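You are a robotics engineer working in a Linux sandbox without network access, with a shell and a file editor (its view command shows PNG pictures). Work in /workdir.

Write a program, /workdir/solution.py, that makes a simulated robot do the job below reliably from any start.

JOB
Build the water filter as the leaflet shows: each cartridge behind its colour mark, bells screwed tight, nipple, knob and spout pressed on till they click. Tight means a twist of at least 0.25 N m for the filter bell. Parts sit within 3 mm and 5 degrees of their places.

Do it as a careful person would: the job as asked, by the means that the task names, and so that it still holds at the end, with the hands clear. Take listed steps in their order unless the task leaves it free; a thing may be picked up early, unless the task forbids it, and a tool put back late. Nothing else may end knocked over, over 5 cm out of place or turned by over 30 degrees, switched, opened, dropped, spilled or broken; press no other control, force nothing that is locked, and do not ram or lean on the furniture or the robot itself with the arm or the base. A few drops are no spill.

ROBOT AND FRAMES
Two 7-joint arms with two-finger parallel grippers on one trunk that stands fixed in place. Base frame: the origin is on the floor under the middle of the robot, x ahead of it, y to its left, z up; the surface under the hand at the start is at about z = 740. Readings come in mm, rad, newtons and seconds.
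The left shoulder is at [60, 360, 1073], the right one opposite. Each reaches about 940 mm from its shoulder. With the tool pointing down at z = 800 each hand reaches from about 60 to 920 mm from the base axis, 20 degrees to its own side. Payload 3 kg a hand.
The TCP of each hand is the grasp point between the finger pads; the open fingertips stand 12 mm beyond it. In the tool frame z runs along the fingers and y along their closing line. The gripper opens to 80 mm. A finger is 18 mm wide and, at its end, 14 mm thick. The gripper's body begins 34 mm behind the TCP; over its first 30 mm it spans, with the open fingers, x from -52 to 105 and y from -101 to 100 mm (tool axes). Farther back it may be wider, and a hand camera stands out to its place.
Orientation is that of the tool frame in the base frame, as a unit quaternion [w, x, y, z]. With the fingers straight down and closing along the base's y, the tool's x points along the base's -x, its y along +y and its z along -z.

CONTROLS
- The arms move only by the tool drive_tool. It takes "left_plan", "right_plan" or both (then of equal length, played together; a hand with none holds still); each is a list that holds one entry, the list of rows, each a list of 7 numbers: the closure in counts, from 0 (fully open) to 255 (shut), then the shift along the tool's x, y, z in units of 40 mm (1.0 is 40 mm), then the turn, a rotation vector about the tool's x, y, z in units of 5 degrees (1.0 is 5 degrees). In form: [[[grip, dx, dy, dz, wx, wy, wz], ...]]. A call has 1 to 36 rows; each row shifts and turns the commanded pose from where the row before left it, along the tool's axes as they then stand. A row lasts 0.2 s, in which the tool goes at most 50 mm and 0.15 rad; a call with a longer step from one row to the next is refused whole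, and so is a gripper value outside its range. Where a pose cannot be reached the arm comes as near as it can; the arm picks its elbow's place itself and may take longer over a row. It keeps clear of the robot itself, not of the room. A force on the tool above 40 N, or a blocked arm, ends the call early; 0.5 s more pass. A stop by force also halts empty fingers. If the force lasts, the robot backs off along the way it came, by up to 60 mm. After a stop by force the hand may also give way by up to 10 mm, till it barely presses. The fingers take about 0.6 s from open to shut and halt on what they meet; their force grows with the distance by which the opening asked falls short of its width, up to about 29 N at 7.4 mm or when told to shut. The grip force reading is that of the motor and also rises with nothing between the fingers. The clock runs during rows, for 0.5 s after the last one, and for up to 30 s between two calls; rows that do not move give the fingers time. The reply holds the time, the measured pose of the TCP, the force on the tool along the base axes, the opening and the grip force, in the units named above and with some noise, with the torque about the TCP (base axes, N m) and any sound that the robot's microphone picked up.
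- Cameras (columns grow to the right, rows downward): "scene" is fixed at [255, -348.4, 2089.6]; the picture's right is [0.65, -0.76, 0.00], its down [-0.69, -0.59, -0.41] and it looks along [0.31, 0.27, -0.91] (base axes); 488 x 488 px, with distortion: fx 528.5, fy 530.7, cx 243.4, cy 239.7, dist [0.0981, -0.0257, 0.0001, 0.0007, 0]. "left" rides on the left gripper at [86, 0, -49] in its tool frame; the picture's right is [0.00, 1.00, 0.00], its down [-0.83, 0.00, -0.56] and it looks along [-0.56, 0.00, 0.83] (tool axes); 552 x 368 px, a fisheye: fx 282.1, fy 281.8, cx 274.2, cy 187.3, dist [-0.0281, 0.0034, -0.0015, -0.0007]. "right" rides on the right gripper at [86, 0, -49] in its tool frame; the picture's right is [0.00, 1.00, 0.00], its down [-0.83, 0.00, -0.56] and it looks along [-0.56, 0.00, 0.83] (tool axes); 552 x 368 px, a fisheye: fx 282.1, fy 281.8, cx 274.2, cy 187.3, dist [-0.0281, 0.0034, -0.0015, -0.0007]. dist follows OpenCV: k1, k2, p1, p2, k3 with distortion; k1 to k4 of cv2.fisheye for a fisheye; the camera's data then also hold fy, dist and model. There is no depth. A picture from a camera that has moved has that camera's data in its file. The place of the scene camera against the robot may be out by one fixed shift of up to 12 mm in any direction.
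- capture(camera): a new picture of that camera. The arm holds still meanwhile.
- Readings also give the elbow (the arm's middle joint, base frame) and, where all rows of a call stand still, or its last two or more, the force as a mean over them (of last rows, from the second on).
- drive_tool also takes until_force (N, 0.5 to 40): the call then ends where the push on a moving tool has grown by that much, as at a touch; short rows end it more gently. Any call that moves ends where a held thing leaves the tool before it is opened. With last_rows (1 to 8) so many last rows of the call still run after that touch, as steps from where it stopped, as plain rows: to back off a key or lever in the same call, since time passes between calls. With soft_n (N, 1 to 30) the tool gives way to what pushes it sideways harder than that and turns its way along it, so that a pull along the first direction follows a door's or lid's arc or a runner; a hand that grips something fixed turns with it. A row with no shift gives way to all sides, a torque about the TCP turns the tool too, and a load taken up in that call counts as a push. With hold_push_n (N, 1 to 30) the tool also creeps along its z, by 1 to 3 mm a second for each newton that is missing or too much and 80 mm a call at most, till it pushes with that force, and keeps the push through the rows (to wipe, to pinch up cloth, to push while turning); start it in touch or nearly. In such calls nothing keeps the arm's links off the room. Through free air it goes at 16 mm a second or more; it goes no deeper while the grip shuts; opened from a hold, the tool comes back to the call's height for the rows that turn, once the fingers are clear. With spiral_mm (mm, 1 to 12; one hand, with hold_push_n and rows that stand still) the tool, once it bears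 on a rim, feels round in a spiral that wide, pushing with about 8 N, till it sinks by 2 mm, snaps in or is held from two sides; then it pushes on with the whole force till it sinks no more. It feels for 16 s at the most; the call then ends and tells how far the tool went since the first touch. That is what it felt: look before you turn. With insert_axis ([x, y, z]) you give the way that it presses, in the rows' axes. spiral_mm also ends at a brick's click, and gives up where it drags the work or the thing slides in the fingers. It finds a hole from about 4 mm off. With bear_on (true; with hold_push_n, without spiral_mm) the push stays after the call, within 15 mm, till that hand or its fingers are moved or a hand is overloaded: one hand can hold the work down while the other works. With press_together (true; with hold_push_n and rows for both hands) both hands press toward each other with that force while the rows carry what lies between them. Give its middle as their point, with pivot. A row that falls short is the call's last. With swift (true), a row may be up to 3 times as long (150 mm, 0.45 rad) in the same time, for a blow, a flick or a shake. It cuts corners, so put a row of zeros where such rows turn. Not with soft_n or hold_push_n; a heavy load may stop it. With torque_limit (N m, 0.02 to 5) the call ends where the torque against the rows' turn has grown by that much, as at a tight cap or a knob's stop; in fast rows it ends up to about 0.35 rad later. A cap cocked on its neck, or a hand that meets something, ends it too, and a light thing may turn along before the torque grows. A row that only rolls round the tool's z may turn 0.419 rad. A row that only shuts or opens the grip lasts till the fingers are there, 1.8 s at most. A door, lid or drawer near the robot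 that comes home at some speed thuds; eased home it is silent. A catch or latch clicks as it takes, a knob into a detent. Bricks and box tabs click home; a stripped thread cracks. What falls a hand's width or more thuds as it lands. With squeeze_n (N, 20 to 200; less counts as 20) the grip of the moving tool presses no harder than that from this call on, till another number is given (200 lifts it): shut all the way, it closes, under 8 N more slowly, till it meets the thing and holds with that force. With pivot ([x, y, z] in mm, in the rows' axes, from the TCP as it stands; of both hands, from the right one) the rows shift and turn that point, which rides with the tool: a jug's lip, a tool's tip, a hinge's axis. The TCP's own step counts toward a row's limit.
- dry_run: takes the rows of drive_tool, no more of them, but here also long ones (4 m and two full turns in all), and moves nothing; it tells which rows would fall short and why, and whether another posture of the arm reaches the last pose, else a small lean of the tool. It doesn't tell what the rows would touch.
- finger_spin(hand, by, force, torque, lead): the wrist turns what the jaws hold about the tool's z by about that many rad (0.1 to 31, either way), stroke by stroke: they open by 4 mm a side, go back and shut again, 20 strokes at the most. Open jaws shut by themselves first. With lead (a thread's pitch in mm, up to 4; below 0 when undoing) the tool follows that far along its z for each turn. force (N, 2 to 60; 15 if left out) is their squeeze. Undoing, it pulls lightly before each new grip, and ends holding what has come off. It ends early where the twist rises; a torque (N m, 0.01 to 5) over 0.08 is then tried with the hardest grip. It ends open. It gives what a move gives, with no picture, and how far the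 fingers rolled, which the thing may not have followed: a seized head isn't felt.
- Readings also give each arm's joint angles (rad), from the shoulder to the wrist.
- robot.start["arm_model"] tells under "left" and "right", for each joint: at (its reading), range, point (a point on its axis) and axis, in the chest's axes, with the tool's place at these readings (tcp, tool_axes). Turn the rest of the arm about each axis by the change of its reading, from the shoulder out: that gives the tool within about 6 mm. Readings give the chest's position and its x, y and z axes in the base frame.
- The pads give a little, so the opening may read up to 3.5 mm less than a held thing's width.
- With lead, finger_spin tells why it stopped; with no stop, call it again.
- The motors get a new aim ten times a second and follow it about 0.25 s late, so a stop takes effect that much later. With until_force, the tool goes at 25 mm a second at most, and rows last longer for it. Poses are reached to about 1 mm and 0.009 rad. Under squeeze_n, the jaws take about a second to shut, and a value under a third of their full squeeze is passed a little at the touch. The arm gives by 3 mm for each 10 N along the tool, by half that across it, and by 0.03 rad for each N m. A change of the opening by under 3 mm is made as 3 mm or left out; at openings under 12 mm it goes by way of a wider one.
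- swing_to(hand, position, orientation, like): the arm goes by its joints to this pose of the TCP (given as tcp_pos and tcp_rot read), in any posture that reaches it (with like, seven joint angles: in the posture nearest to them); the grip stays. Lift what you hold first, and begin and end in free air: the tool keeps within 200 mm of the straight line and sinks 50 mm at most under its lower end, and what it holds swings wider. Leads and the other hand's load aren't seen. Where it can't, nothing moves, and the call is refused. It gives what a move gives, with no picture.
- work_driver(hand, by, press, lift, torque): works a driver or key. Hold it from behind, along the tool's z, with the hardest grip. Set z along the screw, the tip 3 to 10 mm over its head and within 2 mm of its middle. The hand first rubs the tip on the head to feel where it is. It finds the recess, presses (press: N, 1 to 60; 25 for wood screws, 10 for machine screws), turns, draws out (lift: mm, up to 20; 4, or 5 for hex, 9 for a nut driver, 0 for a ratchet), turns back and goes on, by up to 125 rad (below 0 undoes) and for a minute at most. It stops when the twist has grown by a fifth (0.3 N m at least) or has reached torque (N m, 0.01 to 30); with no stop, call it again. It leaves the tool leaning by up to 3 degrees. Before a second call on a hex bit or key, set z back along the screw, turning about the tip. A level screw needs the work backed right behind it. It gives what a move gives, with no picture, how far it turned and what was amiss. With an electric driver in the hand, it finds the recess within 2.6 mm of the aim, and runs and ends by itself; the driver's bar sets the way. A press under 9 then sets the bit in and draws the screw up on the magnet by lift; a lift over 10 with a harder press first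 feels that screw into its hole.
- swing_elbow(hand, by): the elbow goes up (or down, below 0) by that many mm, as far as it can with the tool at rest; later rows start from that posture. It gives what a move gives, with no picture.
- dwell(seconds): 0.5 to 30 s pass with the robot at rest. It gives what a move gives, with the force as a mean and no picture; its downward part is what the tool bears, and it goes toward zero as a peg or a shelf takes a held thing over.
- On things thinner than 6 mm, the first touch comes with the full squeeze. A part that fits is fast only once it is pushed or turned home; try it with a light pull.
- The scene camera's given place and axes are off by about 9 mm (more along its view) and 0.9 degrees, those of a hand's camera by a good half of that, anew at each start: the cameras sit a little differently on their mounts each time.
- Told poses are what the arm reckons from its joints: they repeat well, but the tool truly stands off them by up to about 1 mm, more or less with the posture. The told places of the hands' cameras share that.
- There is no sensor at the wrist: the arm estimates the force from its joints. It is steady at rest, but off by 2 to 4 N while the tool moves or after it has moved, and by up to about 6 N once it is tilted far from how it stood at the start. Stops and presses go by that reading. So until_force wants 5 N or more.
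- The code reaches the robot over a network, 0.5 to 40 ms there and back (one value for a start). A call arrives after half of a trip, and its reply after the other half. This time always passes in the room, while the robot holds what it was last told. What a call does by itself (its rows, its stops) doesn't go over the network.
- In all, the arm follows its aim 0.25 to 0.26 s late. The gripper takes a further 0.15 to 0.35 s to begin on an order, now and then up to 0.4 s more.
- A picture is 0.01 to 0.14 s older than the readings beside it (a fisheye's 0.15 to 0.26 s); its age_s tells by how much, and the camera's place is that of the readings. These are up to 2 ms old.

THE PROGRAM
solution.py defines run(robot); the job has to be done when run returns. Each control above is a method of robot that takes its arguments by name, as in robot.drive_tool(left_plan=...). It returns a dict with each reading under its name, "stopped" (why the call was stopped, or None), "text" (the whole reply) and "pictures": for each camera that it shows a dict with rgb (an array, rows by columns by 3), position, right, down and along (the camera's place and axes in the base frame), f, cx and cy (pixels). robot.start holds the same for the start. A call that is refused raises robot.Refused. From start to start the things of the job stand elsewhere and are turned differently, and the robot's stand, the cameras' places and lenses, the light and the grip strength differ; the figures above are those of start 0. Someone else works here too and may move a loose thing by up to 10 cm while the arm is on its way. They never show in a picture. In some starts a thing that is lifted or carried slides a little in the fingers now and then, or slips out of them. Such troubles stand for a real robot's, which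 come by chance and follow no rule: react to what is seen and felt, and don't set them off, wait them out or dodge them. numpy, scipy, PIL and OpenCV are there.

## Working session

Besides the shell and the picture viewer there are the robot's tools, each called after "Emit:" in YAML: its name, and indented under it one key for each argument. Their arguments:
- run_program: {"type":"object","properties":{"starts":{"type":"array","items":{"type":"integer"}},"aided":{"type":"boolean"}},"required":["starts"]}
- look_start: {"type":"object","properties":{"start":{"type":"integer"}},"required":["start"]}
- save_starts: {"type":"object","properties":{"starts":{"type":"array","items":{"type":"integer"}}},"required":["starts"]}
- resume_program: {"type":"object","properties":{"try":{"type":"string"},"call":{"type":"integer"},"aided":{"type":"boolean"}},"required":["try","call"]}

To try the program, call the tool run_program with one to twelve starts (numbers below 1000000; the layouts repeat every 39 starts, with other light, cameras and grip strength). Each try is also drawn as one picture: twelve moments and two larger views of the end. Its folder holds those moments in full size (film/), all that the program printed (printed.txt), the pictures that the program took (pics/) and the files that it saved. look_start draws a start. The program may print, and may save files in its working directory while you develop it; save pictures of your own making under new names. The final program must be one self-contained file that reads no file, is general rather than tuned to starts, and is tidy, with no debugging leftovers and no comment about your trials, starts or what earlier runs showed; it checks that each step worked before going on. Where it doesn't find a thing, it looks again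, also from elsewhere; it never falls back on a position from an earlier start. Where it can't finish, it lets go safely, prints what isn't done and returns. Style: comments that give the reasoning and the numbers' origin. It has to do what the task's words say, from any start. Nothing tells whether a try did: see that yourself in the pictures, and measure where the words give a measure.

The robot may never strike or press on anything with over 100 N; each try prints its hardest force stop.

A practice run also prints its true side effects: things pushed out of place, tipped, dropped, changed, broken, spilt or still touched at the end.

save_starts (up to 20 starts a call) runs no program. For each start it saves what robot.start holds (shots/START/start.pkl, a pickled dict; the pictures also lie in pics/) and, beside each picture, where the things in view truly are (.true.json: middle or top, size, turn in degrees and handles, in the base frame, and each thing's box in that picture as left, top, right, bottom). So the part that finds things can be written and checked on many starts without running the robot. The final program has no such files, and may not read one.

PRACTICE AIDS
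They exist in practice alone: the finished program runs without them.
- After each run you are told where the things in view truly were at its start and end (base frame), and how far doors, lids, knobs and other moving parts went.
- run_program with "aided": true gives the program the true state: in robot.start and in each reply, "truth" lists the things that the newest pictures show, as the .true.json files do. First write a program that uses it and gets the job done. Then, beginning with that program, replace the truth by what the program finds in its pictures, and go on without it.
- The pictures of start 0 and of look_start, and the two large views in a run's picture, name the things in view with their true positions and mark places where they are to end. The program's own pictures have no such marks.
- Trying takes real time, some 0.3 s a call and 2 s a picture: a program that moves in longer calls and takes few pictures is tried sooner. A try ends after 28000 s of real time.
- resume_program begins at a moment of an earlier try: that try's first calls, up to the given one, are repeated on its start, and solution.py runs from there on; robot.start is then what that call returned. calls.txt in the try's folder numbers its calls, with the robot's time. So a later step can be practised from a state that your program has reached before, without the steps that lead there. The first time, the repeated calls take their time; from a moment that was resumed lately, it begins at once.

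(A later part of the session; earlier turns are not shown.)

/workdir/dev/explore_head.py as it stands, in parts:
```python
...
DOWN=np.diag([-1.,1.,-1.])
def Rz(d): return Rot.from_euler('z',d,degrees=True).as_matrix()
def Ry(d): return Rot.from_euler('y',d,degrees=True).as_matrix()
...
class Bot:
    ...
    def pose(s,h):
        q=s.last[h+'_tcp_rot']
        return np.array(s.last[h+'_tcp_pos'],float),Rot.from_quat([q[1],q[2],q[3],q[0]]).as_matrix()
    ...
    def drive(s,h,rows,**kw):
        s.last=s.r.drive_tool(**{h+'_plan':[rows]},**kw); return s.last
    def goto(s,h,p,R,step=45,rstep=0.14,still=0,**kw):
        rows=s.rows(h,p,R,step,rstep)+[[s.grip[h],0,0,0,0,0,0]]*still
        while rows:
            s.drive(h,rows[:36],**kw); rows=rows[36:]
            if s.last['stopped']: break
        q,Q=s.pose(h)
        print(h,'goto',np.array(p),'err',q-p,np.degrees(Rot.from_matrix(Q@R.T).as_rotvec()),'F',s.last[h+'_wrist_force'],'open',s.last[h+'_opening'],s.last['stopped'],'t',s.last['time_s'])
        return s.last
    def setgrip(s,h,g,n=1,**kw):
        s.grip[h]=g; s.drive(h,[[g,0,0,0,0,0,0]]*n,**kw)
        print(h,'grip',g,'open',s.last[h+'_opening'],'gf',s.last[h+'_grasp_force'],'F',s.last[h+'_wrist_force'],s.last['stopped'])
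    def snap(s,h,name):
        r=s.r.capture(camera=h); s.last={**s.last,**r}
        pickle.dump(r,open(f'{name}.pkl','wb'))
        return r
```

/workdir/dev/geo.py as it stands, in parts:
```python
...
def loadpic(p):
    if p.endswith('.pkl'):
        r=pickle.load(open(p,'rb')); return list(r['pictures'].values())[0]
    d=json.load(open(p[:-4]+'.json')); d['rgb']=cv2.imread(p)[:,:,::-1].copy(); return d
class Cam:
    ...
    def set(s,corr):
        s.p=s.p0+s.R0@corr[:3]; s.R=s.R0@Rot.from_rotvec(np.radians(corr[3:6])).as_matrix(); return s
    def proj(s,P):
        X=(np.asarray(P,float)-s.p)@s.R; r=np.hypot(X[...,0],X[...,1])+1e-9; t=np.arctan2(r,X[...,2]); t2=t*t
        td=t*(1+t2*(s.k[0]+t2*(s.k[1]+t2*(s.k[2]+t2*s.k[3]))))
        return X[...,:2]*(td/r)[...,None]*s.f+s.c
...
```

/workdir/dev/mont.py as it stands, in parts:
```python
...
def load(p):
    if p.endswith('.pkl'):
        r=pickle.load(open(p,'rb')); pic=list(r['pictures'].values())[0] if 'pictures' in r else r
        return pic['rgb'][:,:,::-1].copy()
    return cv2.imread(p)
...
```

View /workdir/v/a.png

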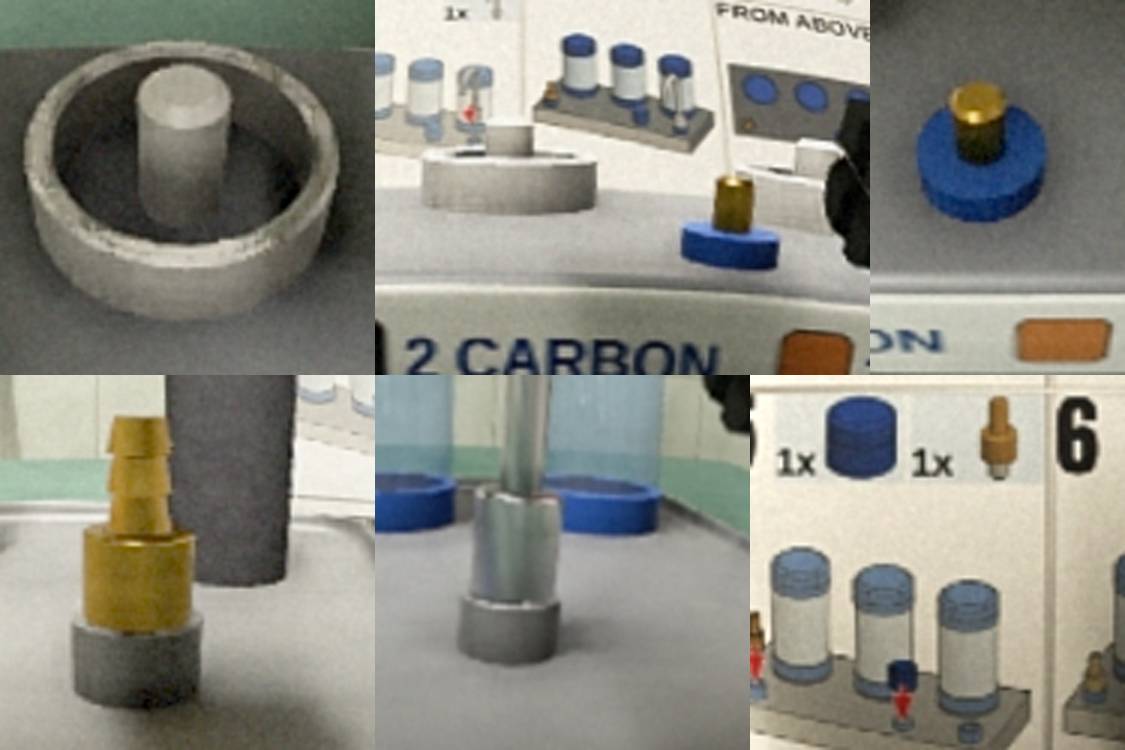

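```bash
cd /workdir; cat > dev/fitlib.py <<'E'
from geo import *
from scipy.optimize import least_squares
from scipy.ndimage import map_coordinates
def prep(cam,sig=0.7):
    if not hasattr(cam,'img'):
        cam.img=cv2.GaussianBlur(np.sqrt(cam.rgb.astype(np.float32)+4)*16,(0,0),sig)
    return cam.img
def sample(img,uv):
    sh=uv.shape[:-1]; u=uv.reshape(-1,2)
    return np.stack([map_coordinates(img[...,c],[u[:,1],u[:,0]],order=1,mode='nearest') for c in range(3)],-1).reshape(*sh,3)
def circle(c,r,z,a):
    P=np.stack([c[0]+r*np.cos(a),c[1]+r*np.sin(a),np.full_like(a,z)],-1); T=np.stack([-np.sin(a),np.cos(a),0*a],-1); return P,T
def line(A,B,n):
    A=np.array(A,float);B=np.array(B,float);t=np.linspace(0,1,n)[:,None]; return A+(B-A)*t,np.tile((B-A)/np.linalg.norm(B-A),(n,1))
def sides(cam,c,r,z0,z1,n):
    d=cam.p[:2]-c[:2]; D=np.linalg.norm(d); a0=np.arctan2(d[1],d[0]); b=np.arccos(min(r/D,1)); out=[]
    for s in(-1,1):
        q=c[:2]+r*np.array([np.cos(a0+s*b),np.sin(a0+s*b)]); out.append(line([*q,z0],[*q,z1],n))
    return np.vstack([o[0] for o in out]),np.vstack([o[1] for o in out])
def facing(cam,c): d=cam.p[:2]-c[:2]; return np.arctan2(d[1],d[0])
def fingermask(uv):
    u,v=uv[...,0],uv[...,1]
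    return (u<6)|(u>545)|(v<4)|(v>363)|((v>268)&((u<175)|(u>355)))|(np.hypot(u-274,v-187)>290)
def find(cam,P,T,L):
    uv=cam.proj(P); t=cam.proj(P+0.1*T)-uv; t/=np.linalg.norm(t,axis=1,keepdims=True)+1e-9; n=np.stack([-t[:,1],t[:,0]],1)
    s=np.arange(-L-0.5,L+0.51,0.25); img=prep(cam)
    pr=sum(sample(img,uv[:,None]+s[None,:,None]*n[:,None]+k*t[:,None]) for k in(-1,0,1))/3
    g=np.linalg.norm(pr[:,4:]-pr[:,:-4],axis=2); s=s[2:-2]
    i=np.argmax(g*np.exp(-0.5*(s/L)**2),1); 
    for _ in range(3):
        i=np.clip(i,1,len(s)-2); r=np.arange(len(i)); i=i+np.argmax(np.stack([g[r,i-1],g[r,i],g[r,i+1]]),0)-1
    ok=(i>0)&(i<len(s)-1); i=np.clip(i,1,len(s)-2)
    a,b,c=g[r,i-1],g[r,i],g[r,i+1]; off=s[i]+0.25*np.clip(0.5*(a-c)/np.minimum(a-2*b+c,-1e-6),-1,1)
    ok&=(b>4)&~fingermask(uv)
    return uv+off[:,None]*n,n,ok,b
def fit(cams,model,par,free,Ls=(6,4,3,2,1.5,1.5),verbose=True,prior=None):
    par=dict(par); keys=list(free)
    def setp(x):
        p={**par,**dict(zip(keys,x))}
        for c in cams: c.set(np.array([p.get(c.hand+str(i),0) for i in range(6)]))
        return p
    x=np.array([par.get(k,0.) for k in keys]); x0=x.copy(); sg=np.array([(prior or {}).get(k,20.) for k in keys])
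    for L in Ls:
        p=setp(x); M=[]
        for c in cams:
            m=model(p,c); P=np.vstack([a[1][0] for a in m]);T=np.vstack([a[1][1] for a in m]); M.append(find(c,P,T,L))
        def res(x):
            p=setp(x); o=[]
            for c,(e,n,ok,b) in zip(cams,M):
                P=np.vstack([a[1][0] for a in model(p,c)]); o.append((((c.proj(P)-e)*n).sum(1)*np.minimum(1,b/15))[ok])
            return np.concatenate(o+[(x-x0)/sg])
        s=least_squares(res,x,loss='cauchy',f_scale=max(0.3,L/5),max_nfev=8); x=s.x
    p=setp(x)
    if verbose: print({k:round(float(p[k]),2) for k in keys},'med',np.median(np.abs(s.fun)).round(3),len(s.fun))
    return p
def draw(cam,m,sc=2):
    im=cv2.resize((255*(cam.rgb[:,:,::-1]/255.)**.75).astype(np.uint8),None,fx=sc,fy=sc,interpolation=cv2.INTER_CUBIC)
    for n,(P,T) in m:
        for u,v in (cam.proj(P)+.5)*sc-.5:
            if 0<=u<im.shape[1]-1 and 0<=v<im.shape[0]-1: im[int(round(v)),int(round(u))]=(0,0,255)
    return np.ascontiguousarray(im[::-1,::-1])
E
cat > dev/fitbase.py <<'E'
from fitlib import *
def basemodel(p,cam):
    a=np.radians(p['yaw']);M=np.array([[np.cos(a),-np.sin(a)],[np.sin(a),np.cos(a)]]);o=np.array([p['x'],p['y']]); W=lambda x,y:o+M@[x,y]
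    z=p['z'];m=[];A=np.linspace(0,2*np.pi,40,endpoint=False)
    for k in(-1,0,1):
        c=W(k*p['pitch'],p['ny']);f=facing(cam,c)
        m+=[('no',circle(c,p['nr'],z+p['nh'],f+np.pi+np.linspace(-1.9,1.9,30))),('ni',circle(c,p['ni'],z+p['nh'],f+np.linspace(-2.2,2.2,30))),('nb',circle(c,p['nrb'],z,f+np.linspace(-1.1,1.1,20))),
            ('ss',sides(cam,c,p['sr'],z+14,z+24,5))]
    for x,h in((p['inx'],p['inh']),(p['outx'],p['outh'])):
        c=W(x,p['fy']);f=facing(cam,c)
        m+=[('o',circle(c,p['or'],z+h,f+np.pi+np.linspace(-1.5,1.5,16))),('i',circle(c,p['ir'],z+h,A[::2])),('b',circle(c,p['or'],z,f+np.linspace(-1.2,1.2,14))),('s',sides(cam,c,p['or'],z+2,z+h-2,4))]
    c=W(p['vx'],p['vy']);f=facing(cam,c)
    m+=[('b',circle(c,p['vr'],z,f+np.linspace(-1.3,1.3,14))),('o',circle(c,p['vr'],z+p['vh'],f+np.pi+np.r_[np.linspace(-1.6,-.7,6),np.linspace(.7,1.6,6)])),('s',sides(cam,c,p['vsr'],z+7,z+15,5))]
    hx,hy=p['hx'],p['hy']
    m+=[('e',line([*W(-hx+8,hy),z],[*W(hx-8,hy),z],30)),('e',line([*W(-hx,-hy+8),z],[*W(-hx,hy-8),z],15)),('e',line([*W(hx,-hy+8),z],[*W(hx,hy-8),z],15))]
    return m
P0=dict(x=667,y=-27,yaw=-89,z=770,pitch=85,ny=25,nr=24,nrb=24,ni=20,nh=15,sr=7,inx=-115,outx=115,fy=-42,vy=-42,inh=14,outh=14,ir=6.5,vx=45,vr=11,vh=5,vsr=4,hx=135,hy=65,**{'or':11})
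if __name__=='__main__':
    cams=[Cam(loadpic(f'/workdir/runs/003_start0/base{i}.pkl')) for i in (0,1,3,4,5)]
    for c in cams: c.hand='l'
    H=['l%d'%i for i in range(6)]
    p=fit(cams,basemodel,P0,H,Ls=(14,10,8,6,4))
    G=['x','y','yaw','pitch','ny','nr','nrb','ni','nh','sr','inx','outx','fy','vy','inh','outh','ir','vx','vr','vh','vsr','or']
    p=fit(cams,basemodel,p,H+G,Ls=(5,4,3,2,2,1.5))
    cv2.imwrite('/workdir/v/a.png',np.vstack([draw(c,basemodel(p,c))[100:660] for c in (cams[0],cams[2])]))
E
cd dev; time python3 fitbase.py
```

```text
{'l0': 1.95, 'l1': -3.68, 'l2': 1.63, 'l3': -0.23, 'l4': -0.05, 'l5': -0.41} med 1.285 1632
{'l0': 21.76, 'l1': -93.39, 'l2': -56.7, 'l3': 0.22, 'l4': -0.59, 'l5': -0.18, 'x': 554.82, 'y': -8.92, 'yaw': -89.34, 'pitch': 85.48, 'ny': 27.26, 'nr': 23.35, 'nrb': 23.26, 'ni': 19.4, 'nh': 12.86, 'sr': 6.55, 'inx': -111.57, 'outx': 111.5, 'fy': -38.84, 'vy': -39.26, 'inh': 12.25, 'outh': 12.84, 'ir': 6.13, 'vx': 42.7, 'vr': 9.78, 'vh': 5.74, 'vsr': 3.75, 'or': 11.11} med 0.274 1583
real	0m8.663s
user	0m12.025s
sys	0m0.207s
```

View /workdir/v/a.png

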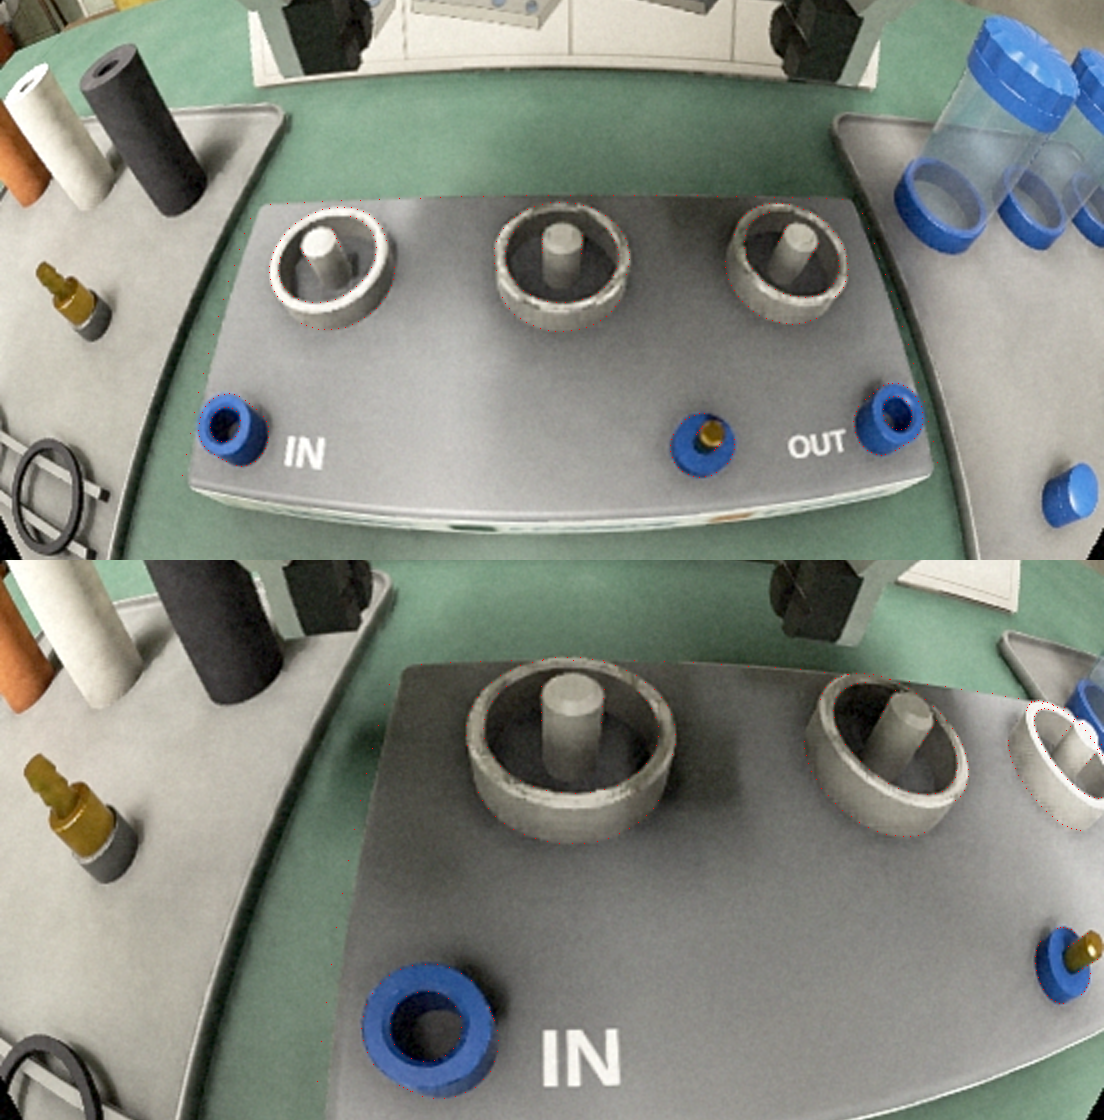

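```bash
cd /workdir; cat dev/explore_head.py > solution.py; cat >> solution.py <<'E'
def run(robot):
    b=Bot(robot)
    def view(h,name,target,yaw,tilt=0,dist=170):
        R=Rz(yaw)@Ry(-tilt)@DOWN
        cam=np.array(target)-dist*(R@[-.56,0,.83]); p=cam-R@[86,0,-49]
        b.goto(h,p,R,still=2); r=b.snap(h,name)
        pickle.dump({**r,'read':{k:v for k,v in b.last.items() if k!='pictures'}},open(name+'.pkl','wb'))
    b.goto('right',[548,-380,1060],DOWN)
    for h in('left','right'):
        b.goto(h,[620,-27,950],DOWN)
        for i,(yaw,tilt,dist,dy) in enumerate([(0,0,190,0),(0,-15,200,0),(-45,0,200,0),(-80,0,220,0),(45,0,200,0),(90,0,220,0),(0,0,160,80),(0,0,160,-70),(0,25,190,0)]):
            view(h,f'cal_{h}{i}',[667,-27+dy,775],yaw,tilt,dist)
        b.goto(h,[620,-27,950],DOWN)
        p=np.array([690,-27,850.])
        b.goto(h,p,DOWN)
        for k in range(4): b.goto(h,p,DOWN)
        for d in([.5,0,0],[1,0,0],[1,1,0],[0,1,0],[0,0,0]): b.goto(h,p+d,DOWN)
        b.goto(h,[620,-27,950],DOWN)
        if h=='left':
            for i,(t,d) in enumerate([([589,299,756],150),([776,279,840],150),([679,219,780],150)]):
                for j,yaw in enumerate((0,60)): view(h,f'part_{h}{i}{j}',t,yaw,0,d+(60 if i==2 and j else 0))
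                b.goto(h,b.pose(h)[0]*[1,1,0]+[0,0,930],DOWN)
            b.goto(h,[550,380,1050],DOWN)
    h='right'
    for i,(t,d) in enumerate([([754,-328,850],170),([601,-386,850],190)]):
        for j,yaw in enumerate((0,60,-50)): view(h,f'part_{h}{i}{j}',t,yaw,0,d)
        b.goto(h,b.pose(h)[0]*[1,1,0]+[0,0,980],DOWN)
    b.goto(h,[550,-300,1000],DOWN)
    for g in (0,30,60,70,75,80,100,150,200,230,255,0):
        t=b.last['time_s']; b.setgrip(h,g); print(b.last['time_s']-t)
E
```

```text
(no output)
```

Emit:
run_program:
  starts: [0]

```text
start 0: the program ran to its end; ended at 127 s after 106 calls; force stops 0; side effects: none; picture: runs/004_start0/film.png
truly, at the start (base frame, mm): filter base middle [667.0, -27.0, 769.0], turned -89.0 degrees; seal ring middle [598.0, 386.0, 754.0], turned -96.0 degrees; sediment cartridge middle [776.0, 279.0, 792.0], turned -96.0 degrees; seal ring middle [589.0, 299.0, 754.0], turned -96.0 degrees; carbon cartridge middle [766.0, 191.0, 792.0], turned -96.0 degrees; seal ring middle [579.0, 211.0, 754.0], turned -96.0 degrees; ceramic cartridge middle [785.0, 366.0, 792.0], turned -96.0 degrees; filter bell middle [750.0, -240.0, 804.0], turned -88.0 degrees; filter bell middle [754.0, -328.0, 804.0], turned -88.0 degrees; filter bell middle [757.0, -416.0, 804.0], turned -88.0 degrees; hose nipple middle [679.0, 219.0, 770.0], turned -96.0 degrees; swan spout middle [601.0, -386.0, 817.0], turned 2.0 degrees; tap knob middle [576.0, -265.0, 755.0], turned -88.0 degrees; aluminium tray middle [686.0, 288.0, 749.0], turned -96.0 degrees; baking tray middle [669.0, -332.0, 749.0], turned -88.0 degrees
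truly, at the end (base frame, mm): filter base middle [667.0, -27.0, 769.0], turned -89.0 degrees; seal ring middle [598.0, 386.0, 754.0], turned -96.0 degrees; sediment cartridge middle [776.0, 279.0, 792.0], turned -96.0 degrees; seal ring middle [589.0, 299.0, 754.0], turned -96.0 degrees; carbon cartridge middle [766.0, 191.0, 792.0], turned -96.0 degrees; seal ring middle [579.0, 211.0, 754.0], turned -96.0 degrees; ceramic cartridge middle [785.0, 366.0, 792.0], turned -96.0 degrees; filter bell middle [750.0, -240.0, 804.0], turned -88.0 degrees; filter bell middle [754.0, -328.0, 804.0], turned -88.0 degrees; filter bell middle [757.0, -416.0, 804.0], turned -88.0 degrees; hose nipple middle [679.0, 219.0, 770.0], turned -96.0 degrees; swan spout middle [601.0, -386.0, 817.0], turned 2.0 degrees; tap knob middle [576.0, -265.0, 755.0], turned -88.0 degrees; baking tray middle [669.0, -332.0, 749.0], turned -88.0 degrees; aluminium tray middle [686.0, 288.0, 749.0], turned -96.0 degrees; yellow t-shirt middle [810.0, 583.0, 766.0], its own corners (two of the hem, then the upper outer ends) [[775.0, 600.0, 742.0], [761.0, 581.0, 742.0], [809.0, 496.0, 741.0], [723.0, 680.0, 741.0]], the middle of its top edge [820.0, 636.0, 741.0], 24% lying open
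-27. 850.] err [ 0.  -0.4  0.1] [ 0.11 -0.11 -0.23] F [-1.5, 0.3, 0.9] open 80.1 None t 87.7
right goto [691. -26. 850.] err [-0.8 -0.7 -1. ] [ 0.11 -0.11 -0.11] F [-1.5, 0.5, 0.9] open 80.1 None t 88.4
right goto [690. -26. 850.] err [0.2 0.5 0.9] [-0.23  0.34 -0.11] F [-1.2, 0.1, 0.7] open 80.1 None t 89.2
right goto [690. -27. 850.] err [-0.1 -0.1  0.1] [ 0.11 -0.11  0.46] F [-1.1, 0.2, 1.5] open 80.1 None t 89.9
right goto [620 -27 950] err [ 0.4  0.4 -0.5] [ 0.    0.   -0.23] F [-1.2, -0.4, -0.1] open 80.1 None t 91.2
right goto [ 744.8 -328.   942.1] err [-0.3 -0.3  0.3] [ 0.    0.11 -0.23] F [-0.8, -0.5, 0.1] open 80.1 None t 93.7
right goto [ 749.4  -335.97  942.1 ] err [ 0.4  -0.03  0.  ] [-0.2  -0.11  0.  ] F [-0.9, 0.6, 0.6] open 80.1 None t 96.3
right goto [ 748.09 -320.95  942.1 ] err [-0.89  0.15 -0.4 ] [0.26 0.01 0.35] F [-0.5, -1.0, 1.6] open 80.1 None t 100.1
right goto [ 747.2 -320.8  980. ] err [ 0.9 -0.3  0.6] [ 0.    0.   -0.23] F [-1.6, 0.3, 1.1] open 80.1 None t 102.1
right goto [ 580.6 -386.   958.7] err [-0.2  0.2 -0.6] [-0.34  0.11  0.  ] F [-0.9, -0.8, -0.3] open 80.1 None t 104.0
right goto [ 590.8  -403.67  958.7 ] err [-0.1  -0.13  0.9 ] [ 0.4   0.23 -0.25] F [-1.8, -1.1, 0.1] open 80.1 None t 106.6
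right goto [ 587.89 -370.37  958.7 ] err [ 0.51  0.27 -0.2 ] [ 0.06 -0.41  0.2 ] F [-1.2, -0.2, 0.2] open 80.1 None t 110.4
right goto [ 588.4 -370.1  980. ] err [-0.9 -0.1 -0.1] [0.   0.   0.23] F [-1.2, -1.1, 0.6] open 80.1 None t 112.3
right goto [ 550 -300 1000] err [ 0.5 -0.4 -0.3] [-0.11 -0.11 -0.11] F [-1.5, -0.9, -0.7] open 80.1 None t 113.3
right grip 0 open 80.1 gf 0.1 F [-1.8, -1.1, -0.3] None
0.7000000000000028
right grip 30 open 71.1 gf 0.0 F [-1.9, -1.2, -0.3] None
1.2000000000000028
right grip 60 open 61.0 gf 0.1 F [-1.9, -1.1, -0.3] None
1.0999999999999943
right grip 70 open 58.0 gf 0.0 F [-1.8, -1.1, -0.3] None
1.2999999999999972
right grip 75 open 58.0 gf 0.1 F [-1.9, -1.1, -0.3] None
0.7000000000000028
right grip 80 open 55.1 gf 0.0 F [-1.9, -1.1, -0.3] None
1.2999999999999972
right grip 100 open 49.0 gf 0.1 F [-1.9, -1.1, -0.3] None
1.1000000000000085
right grip 150 open 33.0 gf 0.0 F [-1.9, -1.1, -0.3] None
1.2999999999999972
right grip 200 open 17.0 gf 0.1 F [-1.8, -1.1, -0.3] None
1.0
right grip 230 open 8.0 gf 0.1 F [-1.8, -1.1, -0.3] None
1.0999999999999943
right grip 255 open 0.0 gf 22.6 F [-1.9, -1.1, -0.3] None
1.2000000000000028
right grip 0 open 80.1 gf 0.0 F [-1.9, -1.1, -0.3] None
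1.2999999999999972
```

```bash
cd /workdir; grep -n "690\|691" runs/004_start0/printed.txt | cut -c1-110; grep -c . runs/004_start0/printed.txt; cat > dev/fitbase2.py <<'E'
from fitbase import *
cams=[]
for h in('left','right'):
    for i in range(9):
        c=Cam(loadpic(f'/workdir/runs/004_start0/cal_{h}{i}.pkl')); c.hand=h[0]; cams.append(c)
        r=pickle.load(open(f'/workdir/runs/004_start0/cal_{h}{i}.pkl','rb'))['read'];q=r[h+'_tcp_rot'];R=Rot.from_quat([*q[1:],q[0]]).as_matrix()
        print(h,i,R.T@(c.p0-r[h+'_tcp_pos']),np.degrees(Rot.from_matrix(R.T@c.R0).as_rotvec()))
P=dict(P0,pitch=85.5,ny=27,nr=23.3,nrb=23.3,ni=19.4,nh=13,sr=6.55,inx=-111.5,outx=111.5,fy=-39,vy=-39,inh=12.3,outh=12.8,ir=6.1,vx=42.7,vr=9.8,vh=5.7,vsr=3.75)
H=[h+str(i) for h in 'lr' for i in range(6)]
p=fit(cams,basemodel,P,H,Ls=(12,8,6,4))
G=['x','y','yaw','z','pitch','ny','nr','nrb','ni','nh','sr','inx','outx','fy','vy','inh','outh','ir','vx','vr','vh','vsr','or']
p=fit(cams,basemodel,p,H+G,Ls=(4,3,2,1.5))
pickle.dump(p,open('p0.pkl','wb'))
for c in cams:
    fit([c],basemodel,p,['x','y','z','yaw'],Ls=(2,1.5,1.5))
E
cd dev; time python3 fitbase2.py
```

```text
13:left goto [690. -27. 850.] err [-0.1  0.7  0.9] [0.46 0.11 0.34] F [-0.1, 1.2, -0.4] open 80.1 None t 26.2
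14:left goto [690. -27. 850.] err [ 0.1  0.3 -1.2] [ 0.11 -0.34 -0.23] F [0.6, 2.1, 0.7] open 80.1 None t 27.0
15:left goto [690. -27. 850.] err [-0.1  0.   0.5] [-0.34  0.11 -0.23] F [0.1, 1.5, 0.6] open 80.1 None t 27.7
16:left goto [690. -27. 850.] err [-0.1  0.   0.4] [-0.34  0.11  0.34] F [0.2, 1.7, 0.5] open 80.1 None t 28.5
17:left goto [690. -27. 850.] err [ 0.2 -0.3 -0.4] [ 0.57  0.   -0.23] F [0.5, 1.2, 0.3] open 80.1 None t 29.2
18:left goto [690.5 -27.  850. ] err [-0.4  0.1 -0.6] [-0.34  0.11  0.34] F [-0.5, 2.2, 0.4] open 80.1 None t 
19:left goto [691. -27. 850.] err [ 0.4 -0.2  0.6] [ 0.11 -0.34 -0.23] F [-0.5, 1.9, 0.5] open 80.1 None t 30.
20:left goto [691. -26. 850.] err [-0.1 -0.2 -0.3] [-0.34  0.11 -0.23] F [-0.7, 0.9, 1.1] open 80.1 None t 31.
21:left goto [690. -26. 850.] err [0.6 0.6 0.5] [0.34 0.   0.34] F [-1.0, 0.5, 0.7] open 80.1 None t 32.3
22:left goto [690. -27. 850.] err [-0.6 -0.6 -0.5] [-0.11  0.11  0.  ] F [-1.4, 1.4, 0.1] open 80.1 None t 33.
45:right goto [690. -27. 850.] err [1.1 0.6 0.8] [0.11 0.   0.34] F [-1.4, -1.4, 0.4] open 80.1 None t 83.2
46:right goto [690. -27. 850.] err [ 0.1  0.2 -0.2] [ 0.11 -0.11 -0.23] F [-1.9, -1.4, 0.6] open 80.1 None t 8
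47:right goto [690. -27. 850.] err [ 0.1  0.1 -0.2] [ 0.11 -0.11 -0.23] F [-1.9, -1.4, 0.5] open 80.1 None t 8
48:right goto [690. -27. 850.] err [-0.4 -0.6  0.5] [-0.34 -0.46  0.34] F [-1.7, -1.1, 1.1] open 80.1 None t 8
49:right goto [690. -27. 850.] err [ 0.9 -0.2 -0.3] [-0.23  0.34 -0.23] F [-1.2, -0.4, 1.0] open 80.1 None t 8
50:right goto [690.5 -27.  850. ] err [-0.3  0.7  0.6] [ 0.11 -0.11  0.46] F [-1.3, -0.3, 0.6] open 80.1 None 
51:right goto [691. -27. 850.] err [ 0.  -0.4  0.1] [ 0.11 -0.11 -0.23] F [-1.5, 0.3, 0.9] open 80.1 None t 87
52:right goto [691. -26. 850.] err [-0.8 -0.7 -1. ] [ 0.11 -0.11 -0.11] F [-1.5, 0.5, 0.9] open 80.1 None t 88
53:right goto [690. -26. 850.] err [0.2 0.5 0.9] [-0.23  0.34 -0.11] F [-1.2, 0.1, 0.7] open 80.1 None t 89.2
54:right goto [690. -27. 850.] err [-0.1 -0.1  0.1] [ 0.11 -0.11  0.46] F [-1.1, 0.2, 1.5] open 80.1 None t 89
88
left 0 [ 86.5    0.11 -48.77] [-26.83 -26.76  86.99]
left 1 [ 86.13   0.46 -48.38] [-26.83 -26.85  86.97]
left 2 [ 86.96   0.03 -48.53] [-26.81 -26.83  87.04]
left 3 [ 86.64  -0.68 -48.61] [-26.78 -26.72  86.99]
left 4 [ 85.76   0.51 -48.38] [-26.84 -26.78  86.96]
left 5 [ 85.6    0.38 -48.5 ] [-26.78 -26.83  87.06]
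left 6 [ 86.61   0.35 -48.35] [-26.78 -26.75  86.96]
left 7 [ 86.8    0.37 -48.6 ] [-26.89 -26.76  87.05]
left 8 [ 86.63   0.48 -48.99] [-26.85 -26.71  87.1 ]
right 0 [ 86.5   0.4 -49.8] [-26.81 -26.85  87.01]
right 1 [ 86.37   0.2  -49.66] [-26.75 -26.88  86.98]
right 2 [ 86.16  -0.45 -49.77] [-26.82 -26.73  86.99]
right 3 [ 86.08  -0.3  -50.05] [-26.83 -26.73  86.97]
right 4 [ 86.19   0.2  -49.88] [-26.89 -26.76  87.08]
right 5 [ 85.93   0.51 -49.72] [-26.84 -26.86  87.05]
right 6 [ 86.4   -0.17 -49.95] [-26.85 -26.76  87.01]
right 7 [ 86.5   -0.17 -49.8 ] [-26.88 -26.81  86.97]
right 8 [ 86.3   -0.09 -49.72] [-26.85 -26.69  86.99]
{'l0': 2.19, 'l1': 0.53, 'l2': 4.46, 'l3': 0.6, 'l4': -0.02, 'l5': -0.52, 'r0': 5.82, 'r1': -0.1, 'r2': 4.82, 'r3': 0.64, 'r4': 0.08, 'r5': -0.08} med 1.276 7629
{'l0': 3.86, 'l1': -0.49, 'l2': -2.22, 'l3': 0.37, 'l4': -0.42, 'l5': -0.27, 'r0': 7.26, 'r1': -1.52, 'r2': -0.94, 'r3': 0.21, 'r4': -0.38, 'r5': 0.25, 'x': 664.77, 'y': -26.84, 'yaw': -89.35, 'z': 774.45, 'pitch': 86.44, 'ny': 25.94, 'nr': 23.52, 'nrb': 23.08, 'ni': 19.58, 'nh': 13.96, 'sr': 6.67, 'inx': -113.11, 'outx': 113.11, 'fy': -41.13, 'vy': -41.35, 'inh': 13.44, 'outh': 13.42, 'ir': 5.93, 'vx': 43.2, 'vr': 9.66, 'vh': 6.93, 'vsr': 3.55, 'or': 10.85} med 0.406 7342
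{'x': 664.53, 'y': -27.02, 'z': 774.82, 'yaw': -89.29} med 0.25 462
{'x': 665.06, 'y': -26.74, 'z': 774.1, 'yaw': -89.31} med 0.196 476
{'x': 664.08, 'y': -26.58, 'z': 774.67, 'yaw': -89.28} med 0.254 456
{'x': 663.98, 'y': -26.28, 'z': 774.08, 'yaw': -89.39} med 0.255 435
{'x': 665.22, 'y': -26.37, 'z': 774.21, 'yaw': -89.3} med 0.237 467
{'x': 665.5, 'y': -26.32, 'z': 774.36, 'yaw': -89.4} med 0.248 444
{'x': 664.52, 'y': -26.98, 'z': 773.91, 'yaw': -89.17} med 0.278 428
{'x': 664.33, 'y': -26.29, 'z': 775.23, 'yaw': -89.29} med 0.255 437
{'x': 664.54, 'y': -26.3, 'z': 774.75, 'yaw': -89.28} med 0.303 434
{'x': 664.79, 'y': -26.85, 'z': 774.49, 'yaw': -89.38} med 0.251 469
{'x': 664.77, 'y': -27.04, 'z': 774.42, 'yaw': -89.4} med 0.199 474
{'x': 665.2, 'y': -27.21, 'z': 774.46, 'yaw': -89.37} med 0.241 460
{'x': 665.97, 'y': -27.21, 'z': 774.76, 'yaw': -89.45} med 0.249 438
{'x': 663.56, 'y': -26.59, 'z': 774.14, 'yaw': -89.35} med 0.224 467
{'x': 664.22, 'y': -27.66, 'z': 774.8, 'yaw': -89.53} med 0.229 418
{'x': 665.06, 'y': -27.48, 'z': 775.0, 'yaw': -89.3} med 0.268 402
{'x': 664.34, 'y': -26.78, 'z': 774.61, 'yaw': -89.47} med 0.254 449
{'x': 664.98, 'y': -26.99, 'z': 774.35, 'yaw': -89.42} med 0.279 427
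real	0m24.656s
user	0m30.258s
sys	0m0.182s
```

```bash
cd /workdir; cat dev/explore_head.py > solution.py; cat >> solution.py <<'E'
def run(robot):
    b=Bot(robot); h='left'
    def show(tag):
        p,R=b.pose(h); print(tag.ljust(14),p,np.degrees(Rot.from_matrix(R@DOWN.T).as_rotvec()),b.last[h+'_joint angles'],b.last[h+'_wrist_force'],b.last['time_s'])
    b.goto(h,[690,100,900],DOWN); show('start')
    for k in range(3): b.drive(h,[[0,0,0,0,0,0,0]]); show('zero')
    b.last=robot.dwell(seconds=1); show('dwell')
    for k in range(8): b.drive(h,[[0,0,0.3/40,0,0,0,0]]); show('y+.3')
    for k in range(5): b.drive(h,[[0,0,0,1/40,0,0,0]]); show('z-1')
    for k in range(3):
        b.drive(h,[[0,0,0,10/40,0,0,0]]); show('z-10')
        b.drive(h,[[0,0,0,-10/40,0,0,0]]); show('z+10')
    for k in range(2):
        b.drive(h,[[0,0,0,2/40,0,0,0]]*5+[[0]*7]*4); show('z-10 slow')
        b.drive(h,[[0,0,0,-2/40,0,0,0]]*5+[[0]*7]*4); show('z+10 slow')
    for k in range(5): b.drive(h,[[0,0,0,0,0.04,0,0]]); show('rx .2')
    for k in range(3): b.drive(h,[[0,0,0,2/40,0,0,0]]*2,until_force=10); show('z-4 uf')
    for k in range(3): b.drive(h,[[0,0,0,0,0,0,0]]*2,hold_push_n=5); show('hp')
    print(b.last['text'])
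E
```

```text
(no output)
```

Emit:
run_program:
  starts: [0]
  aided: true

```text
start 0: the program ran to its end; ended at 38 s after 39 calls; force stops 0; side effects: none; picture: runs/005_start0/film.png
truly, at the start (base frame, mm): filter base middle [667.0, -27.0, 769.0], turned -89.0 degrees; seal ring middle [598.0, 386.0, 754.0], turned -96.0 degrees; sediment cartridge middle [776.0, 279.0, 792.0], turned -96.0 degrees; seal ring middle [589.0, 299.0, 754.0], turned -96.0 degrees; carbon cartridge middle [766.0, 191.0, 792.0], turned -96.0 degrees; seal ring middle [579.0, 211.0, 754.0], turned -96.0 degrees; ceramic cartridge middle [785.0, 366.0, 792.0], turned -96.0 degrees; filter bell middle [750.0, -240.0, 804.0], turned -88.0 degrees; filter bell middle [754.0, -328.0, 804.0], turned -88.0 degrees; filter bell middle [757.0, -416.0, 804.0], turned -88.0 degrees; hose nipple middle [679.0, 219.0, 770.0], turned -96.0 degrees; swan spout middle [601.0, -386.0, 817.0], turned 2.0 degrees; tap knob middle [576.0, -265.0, 755.0], turned -88.0 degrees; aluminium tray middle [686.0, 288.0, 749.0], turned -96.0 degrees; baking tray middle [669.0, -332.0, 749.0], turned -88.0 degrees
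truly, at the end (base frame, mm): filter base middle [667.0, -27.0, 769.0], turned -89.0 degrees; seal ring middle [598.0, 386.0, 754.0], turned -96.0 degrees; sediment cartridge middle [776.0, 279.0, 792.0], turned -96.0 degrees; seal ring middle [589.0, 299.0, 754.0], turned -96.0 degrees; carbon cartridge middle [766.0, 191.0, 792.0], turned -96.0 degrees; seal ring middle [579.0, 211.0, 754.0], turned -96.0 degrees; ceramic cartridge middle [785.0, 366.0, 792.0], turned -96.0 degrees; filter bell middle [750.0, -240.0, 804.0], turned -88.0 degrees; filter bell middle [754.0, -328.0, 804.0], turned -88.0 degrees; filter bell middle [757.0, -416.0, 804.0], turned -88.0 degrees; hose nipple middle [679.0, 219.0, 770.0], turned -96.0 degrees; swan spout middle [601.0, -386.0, 817.0], turned 2.0 degrees; tap knob middle [576.0, -265.0, 755.0], turned -88.0 degrees; aluminium tray middle [686.0, 288.0, 749.0], turned -96.0 degrees; filter leaflet middle [956.0, -34.0, 873.0], turned -90.0 degrees; baking tray middle [669.0, -332.0, 749.0], turned -88.0 degrees
0.871, 0.452] [-0.2, 1.4, -1.7] 24.3
z-10 slow      [690.1 102.5 885.6] [0. 0. 0.] [0.265, 0.62, 0.141, 1.676, -0.11, 0.855, 0.454] [0.3, 1.3, 1.4] 26.6
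z+10 slow      [690.1 102.5 895.2] [0. 0. 0.] [0.264, 0.604, 0.143, 1.674, -0.106, 0.871, 0.452] [-0.5, 0.2, -1.1] 29.0
rx .2          [690.1 102.5 895.1] [0. 0. 0.] [0.264, 0.604, 0.143, 1.674, -0.106, 0.871, 0.452] [-0.4, 0.1, -1.1] 29.7
rx .2          [690.1 102.5 895.1] [0. 0. 0.] [0.264, 0.604, 0.143, 1.674, -0.106, 0.871, 0.452] [-0.3, 0.0, -1.1] 30.5
rx .2          [690.  102.6 895.1] [-0.69  0.11  0.  ] [0.257, 0.602, 0.15, 1.679, -0.096, 0.864, 0.442] [-0.2, 0.1, -0.7] 31.2
rx .2          [690.1 102.7 895.2] [-0.69  0.    0.  ] [0.257, 0.602, 0.15, 1.679, -0.096, 0.864, 0.442] [-0.2, 0.0, -0.6] 31.9
rx .2          [690.1 102.6 895.2] [-0.69  0.11  0.  ] [0.257, 0.602, 0.15, 1.679, -0.096, 0.864, 0.442] [-0.2, 0.1, -0.7] 32.7
z-4 uf         [690.1 102.8 891.4] [-0.69  0.    0.  ] [0.257, 0.609, 0.148, 1.679, -0.096, 0.857, 0.443] [0.3, -0.2, 1.3] 33.6
z-4 uf         [689.5 102.  887.4] [-0.69  0.11  0.  ] [0.258, 0.614, 0.148, 1.681, -0.098, 0.85, 0.445] [-0.6, 0.7, 1.3] 34.6
z-4 uf         [689.4 101.8 882.9] [-0.69  0.11  0.  ] [0.26, 0.621, 0.147, 1.681, -0.098, 0.843, 0.445] [-0.4, 1.7, 1.8] 35.5
hp             [689.5 101.7 880.6] [-0.69  0.11  0.  ] [0.26, 0.625, 0.147, 1.681, -0.099, 0.84, 0.445] [-0.2, 1.1, 1.8] 36.5
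hp             [689.3 101.7 878.6] [-0.69  0.11  0.  ] [0.26, 0.628, 0.147, 1.681, -0.099, 0.836, 0.445] [-0.6, -0.3, 2.2] 37.4
hp             [689.3 101.8 877.5] [-0.69  0.11  0.  ] [0.26, 0.63, 0.145, 1.682, -0.099, 0.833, 0.447] [-0.9, 0.0, 1.6] 38.3
time_s: 38.3
left_tcp_pos: [689.3, 101.8, 877.5]
left_tcp_rot: [-0.001, 0.0, 1.0, -0.006]
left_wrist_force: [-0.9, 0.0, 1.6]
left_mean force: [-0.74, -0.03, 1.92]
left_moment: [0.11, -0.02, 0.26]
left_opening: 80.1
left_grasp_force: 0.0
left_joint angles: [0.26, 0.63, 0.145, 1.682, -0.099, 0.833, 0.447]
left_elbow: [301.3, 283.0, 1280.1]
right_tcp_pos: [548.7, -222.3, 1067.5]
right_tcp_rot: [0.0, 0.0, 1.0, 0.0]
right_wrist_force: [-0.9, -0.5, 1.2]
right_mean force: [-0.91, -0.51, 1.24]
right_moment: [0.12, -0.05, 0.01]
right_opening: 80.1
right_grasp_force: 0.0
right_joint angles: [0.175, -0.113, 0.098, 2.211, 0.012, 1.044, 0.267]
right_elbow: [104.1, -343.9, 1395.9]
left joints allow a turn about the tool's z of: [4.538, -2.094]
chest position: [-0.0, -0.0, 1072.9]
chest axes: [[1.0, 0.0, 0.0], [0.0, 1.0, 0.0], [0.0, 0.0, 1.0]]
```

```bash
cd /workdir; cat $(ls -d runs/* | tail -1)/printed.txt | head -42
```

```text
left goto [690 100 900] err [-0.7  0.1 -0.3] [0.11 0.23 0.11] F [-1.7, 2.2, 1.5] open 80.1 None t 1.8
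start          [689.3 100.1 899.7] [0.11 0.23 0.11] [0.265, 0.602, 0.147, 1.665, -0.108, 0.888, 0.457] [-1.7, 2.2, 1.5] 1.8
zero           [689.7 100.  900. ] [0. 0. 0.] [0.265, 0.599, 0.148, 1.669, -0.108, 0.881, 0.456] [-1.0, 2.3, 1.4] 2.5
zero           [690.   99.6 899.8] [0. 0. 0.] [0.265, 0.6, 0.148, 1.667, -0.108, 0.881, 0.457] [-1.6, 1.8, 1.7] 3.2
zero           [690.   99.6 899.9] [0. 0. 0.] [0.265, 0.6, 0.148, 1.667, -0.108, 0.881, 0.457] [-1.6, 1.7, 1.6] 4.0
dwell          [690.   99.6 899.9] [0. 0. 0.] [0.265, 0.6, 0.148, 1.667, -0.108, 0.881, 0.457] [-1.6, 1.8, 1.5] 5.5
y+.3           [690.   99.6 899.9] [0. 0. 0.] [0.265, 0.6, 0.148, 1.667, -0.108, 0.881, 0.457] [-1.6, 1.8, 1.7] 6.2
y+.3           [689.8 100.8 899.9] [0. 0. 0.] [0.264, 0.599, 0.147, 1.669, -0.108, 0.881, 0.454] [-1.1, 1.4, 1.1] 7.0
y+.3           [689.8 100.8 899.9] [0. 0. 0.] [0.264, 0.599, 0.147, 1.669, -0.108, 0.881, 0.454] [-1.1, 1.4, 1.1] 7.7
y+.3           [689.8 100.8 899.8] [0. 0. 0.] [0.264, 0.599, 0.147, 1.669, -0.108, 0.881, 0.454] [-1.1, 1.3, 1.1] 8.5
y+.3           [689.8 100.8 899.9] [0. 0. 0.] [0.264, 0.599, 0.147, 1.669, -0.108, 0.881, 0.454] [-1.1, 1.4, 1.0] 9.2
y+.3           [689.8 100.8 899.9] [0. 0. 0.] [0.264, 0.599, 0.147, 1.669, -0.108, 0.881, 0.454] [-1.1, 1.4, 1.1] 10.0
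y+.3           [690.2 102.3 899.6] [0. 0. 0.] [0.262, 0.599, 0.147, 1.672, -0.106, 0.88, 0.452] [-1.3, 1.5, 1.0] 10.7
y+.3           [690.2 102.3 899.6] [0. 0. 0.] [0.262, 0.599, 0.147, 1.672, -0.106, 0.88, 0.452] [-1.3, 1.4, 1.1] 11.4
z-1            [690.3 102.2 898.6] [0. 0. 0.] [0.262, 0.6, 0.147, 1.672, -0.108, 0.878, 0.452] [-1.1, 1.6, 1.5] 12.2
z-1            [690.1 102.4 897.5] [0. 0. 0.] [0.262, 0.602, 0.147, 1.672, -0.108, 0.876, 0.452] [-0.8, 1.9, 1.2] 12.9
z-1            [690.1 102.4 897.6] [0. 0. 0.] [0.262, 0.602, 0.147, 1.672, -0.108, 0.876, 0.452] [-0.7, 1.9, 1.2] 13.7
z-1            [690.2 102.5 896.3] [0. 0. 0.] [0.262, 0.604, 0.147, 1.672, -0.108, 0.874, 0.452] [-0.9, 1.8, 1.3] 14.4
z-1            [690.2 102.3 895.1] [0. 0. 0.] [0.262, 0.606, 0.147, 1.672, -0.108, 0.873, 0.454] [-1.2, 1.4, 1.3] 15.2
z-10           [690.2 102.2 884.6] [0. 0. 0.] [0.264, 0.621, 0.143, 1.674, -0.112, 0.853, 0.454] [0.0, 1.3, 0.9] 15.9
z+10           [690.3 102.2 894.8] [0. 0. 0.] [0.264, 0.606, 0.145, 1.672, -0.108, 0.871, 0.454] [0.6, -0.8, 0.3] 16.6
z-10           [690.2 102.2 885.8] [0. 0. 0.] [0.265, 0.621, 0.143, 1.674, -0.11, 0.855, 0.454] [-0.8, -0.3, 1.7] 17.4
z+10           [690.1 102.1 895.2] [0. 0. 0.] [0.264, 0.604, 0.145, 1.674, -0.108, 0.871, 0.452] [1.0, 0.3, 0.5] 18.1
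z-10           [690.3 102.  885.7] [0. 0. 0.] [0.265, 0.62, 0.143, 1.674, -0.11, 0.855, 0.454] [0.2, 0.9, 1.5] 18.9
z+10           [690.1 102.3 894.9] [0. 0. 0.] [0.264, 0.606, 0.145, 1.674, -0.106, 0.871, 0.452] [1.2, 2.1, 0.2] 19.6
z-10 slow      [690.3 102.4 884.9] [0. 0. 0.] [0.265, 0.621, 0.141, 1.674, -0.11, 0.853, 0.454] [-0.5, 0.9, 1.1] 21.9
z+10 slow      [689.9 102.7 895.1] [0. 0. 0.] [0.264, 0.604, 0.143, 1.674, -0.106, 0.871, 0.452] [-0.2, 1.4, -1.7] 24.3
z-10 slow      [690.1 102.5 885.6] [0. 0. 0.] [0.265, 0.62, 0.141, 1.676, -0.11, 0.855, 0.454] [0.3, 1.3, 1.4] 26.6
z+10 slow      [690.1 102.5 895.2] [0. 0. 0.] [0.264, 0.604, 0.143, 1.674, -0.106, 0.871, 0.452] [-0.5, 0.2, -1.1] 29.0
rx .2          [690.1 102.5 895.1] [0. 0. 0.] [0.264, 0.604, 0.143, 1.674, -0.106, 0.871, 0.452] [-0.4, 0.1, -1.1] 29.7
rx .2          [690.1 102.5 895.1] [0. 0. 0.] [0.264, 0.604, 0.143, 1.674, -0.106, 0.871, 0.452] [-0.3, 0.0, -1.1] 30.5
rx .2          [690.  102.6 895.1] [-0.69  0.11  0.  ] [0.257, 0.602, 0.15, 1.679, -0.096, 0.864, 0.442] [-0.2, 0.1, -0.7] 31.2
rx .2          [690.1 102.7 895.2] [-0.69  0.    0.  ] [0.257, 0.602, 0.15, 1.679, -0.096, 0.864, 0.442] [-0.2, 0.0, -0.6] 31.9
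rx .2          [690.1 102.6 895.2] [-0.69  0.11  0.  ] [0.257, 0.602, 0.15, 1.679, -0.096, 0.864, 0.442] [-0.2, 0.1, -0.7] 32.7
z-4 uf         [690.1 102.8 891.4] [-0.69  0.    0.  ] [0.257, 0.609, 0.148, 1.679, -0.096, 0.857, 0.443] [0.3, -0.2, 1.3] 33.6
z-4 uf         [689.5 102.  887.4] [-0.69  0.11  0.  ] [0.258, 0.614, 0.148, 1.681, -0.098, 0.85, 0.445] [-0.6, 0.7, 1.3] 34.6
z-4 uf         [689.4 101.8 882.9] [-0.69  0.11  0.  ] [0.26, 0.621, 0.147, 1.681, -0.098, 0.843, 0.445] [-0.4, 1.7, 1.8] 35.5
hp             [689.5 101.7 880.6] [-0.69  0.11  0.  ] [0.26, 0.625, 0.147, 1.681, -0.099, 0.84, 0.445] [-0.2, 1.1, 1.8] 36.5
hp             [689.3 101.7 878.6] [-0.69  0.11  0.  ] [0.26, 0.628, 0.147, 1.681, -0.099, 0.836, 0.445] [-0.6, -0.3, 2.2] 37.4
hp             [689.3 101.8 877.5] [-0.69  0.11  0.  ] [0.26, 0.63, 0.145, 1.682, -0.099, 0.833, 0.447] [-0.9, 0.0, 1.6] 38.3
time_s: 38.3
left_tcp_pos: [689.3, 101.8, 877.5]
```

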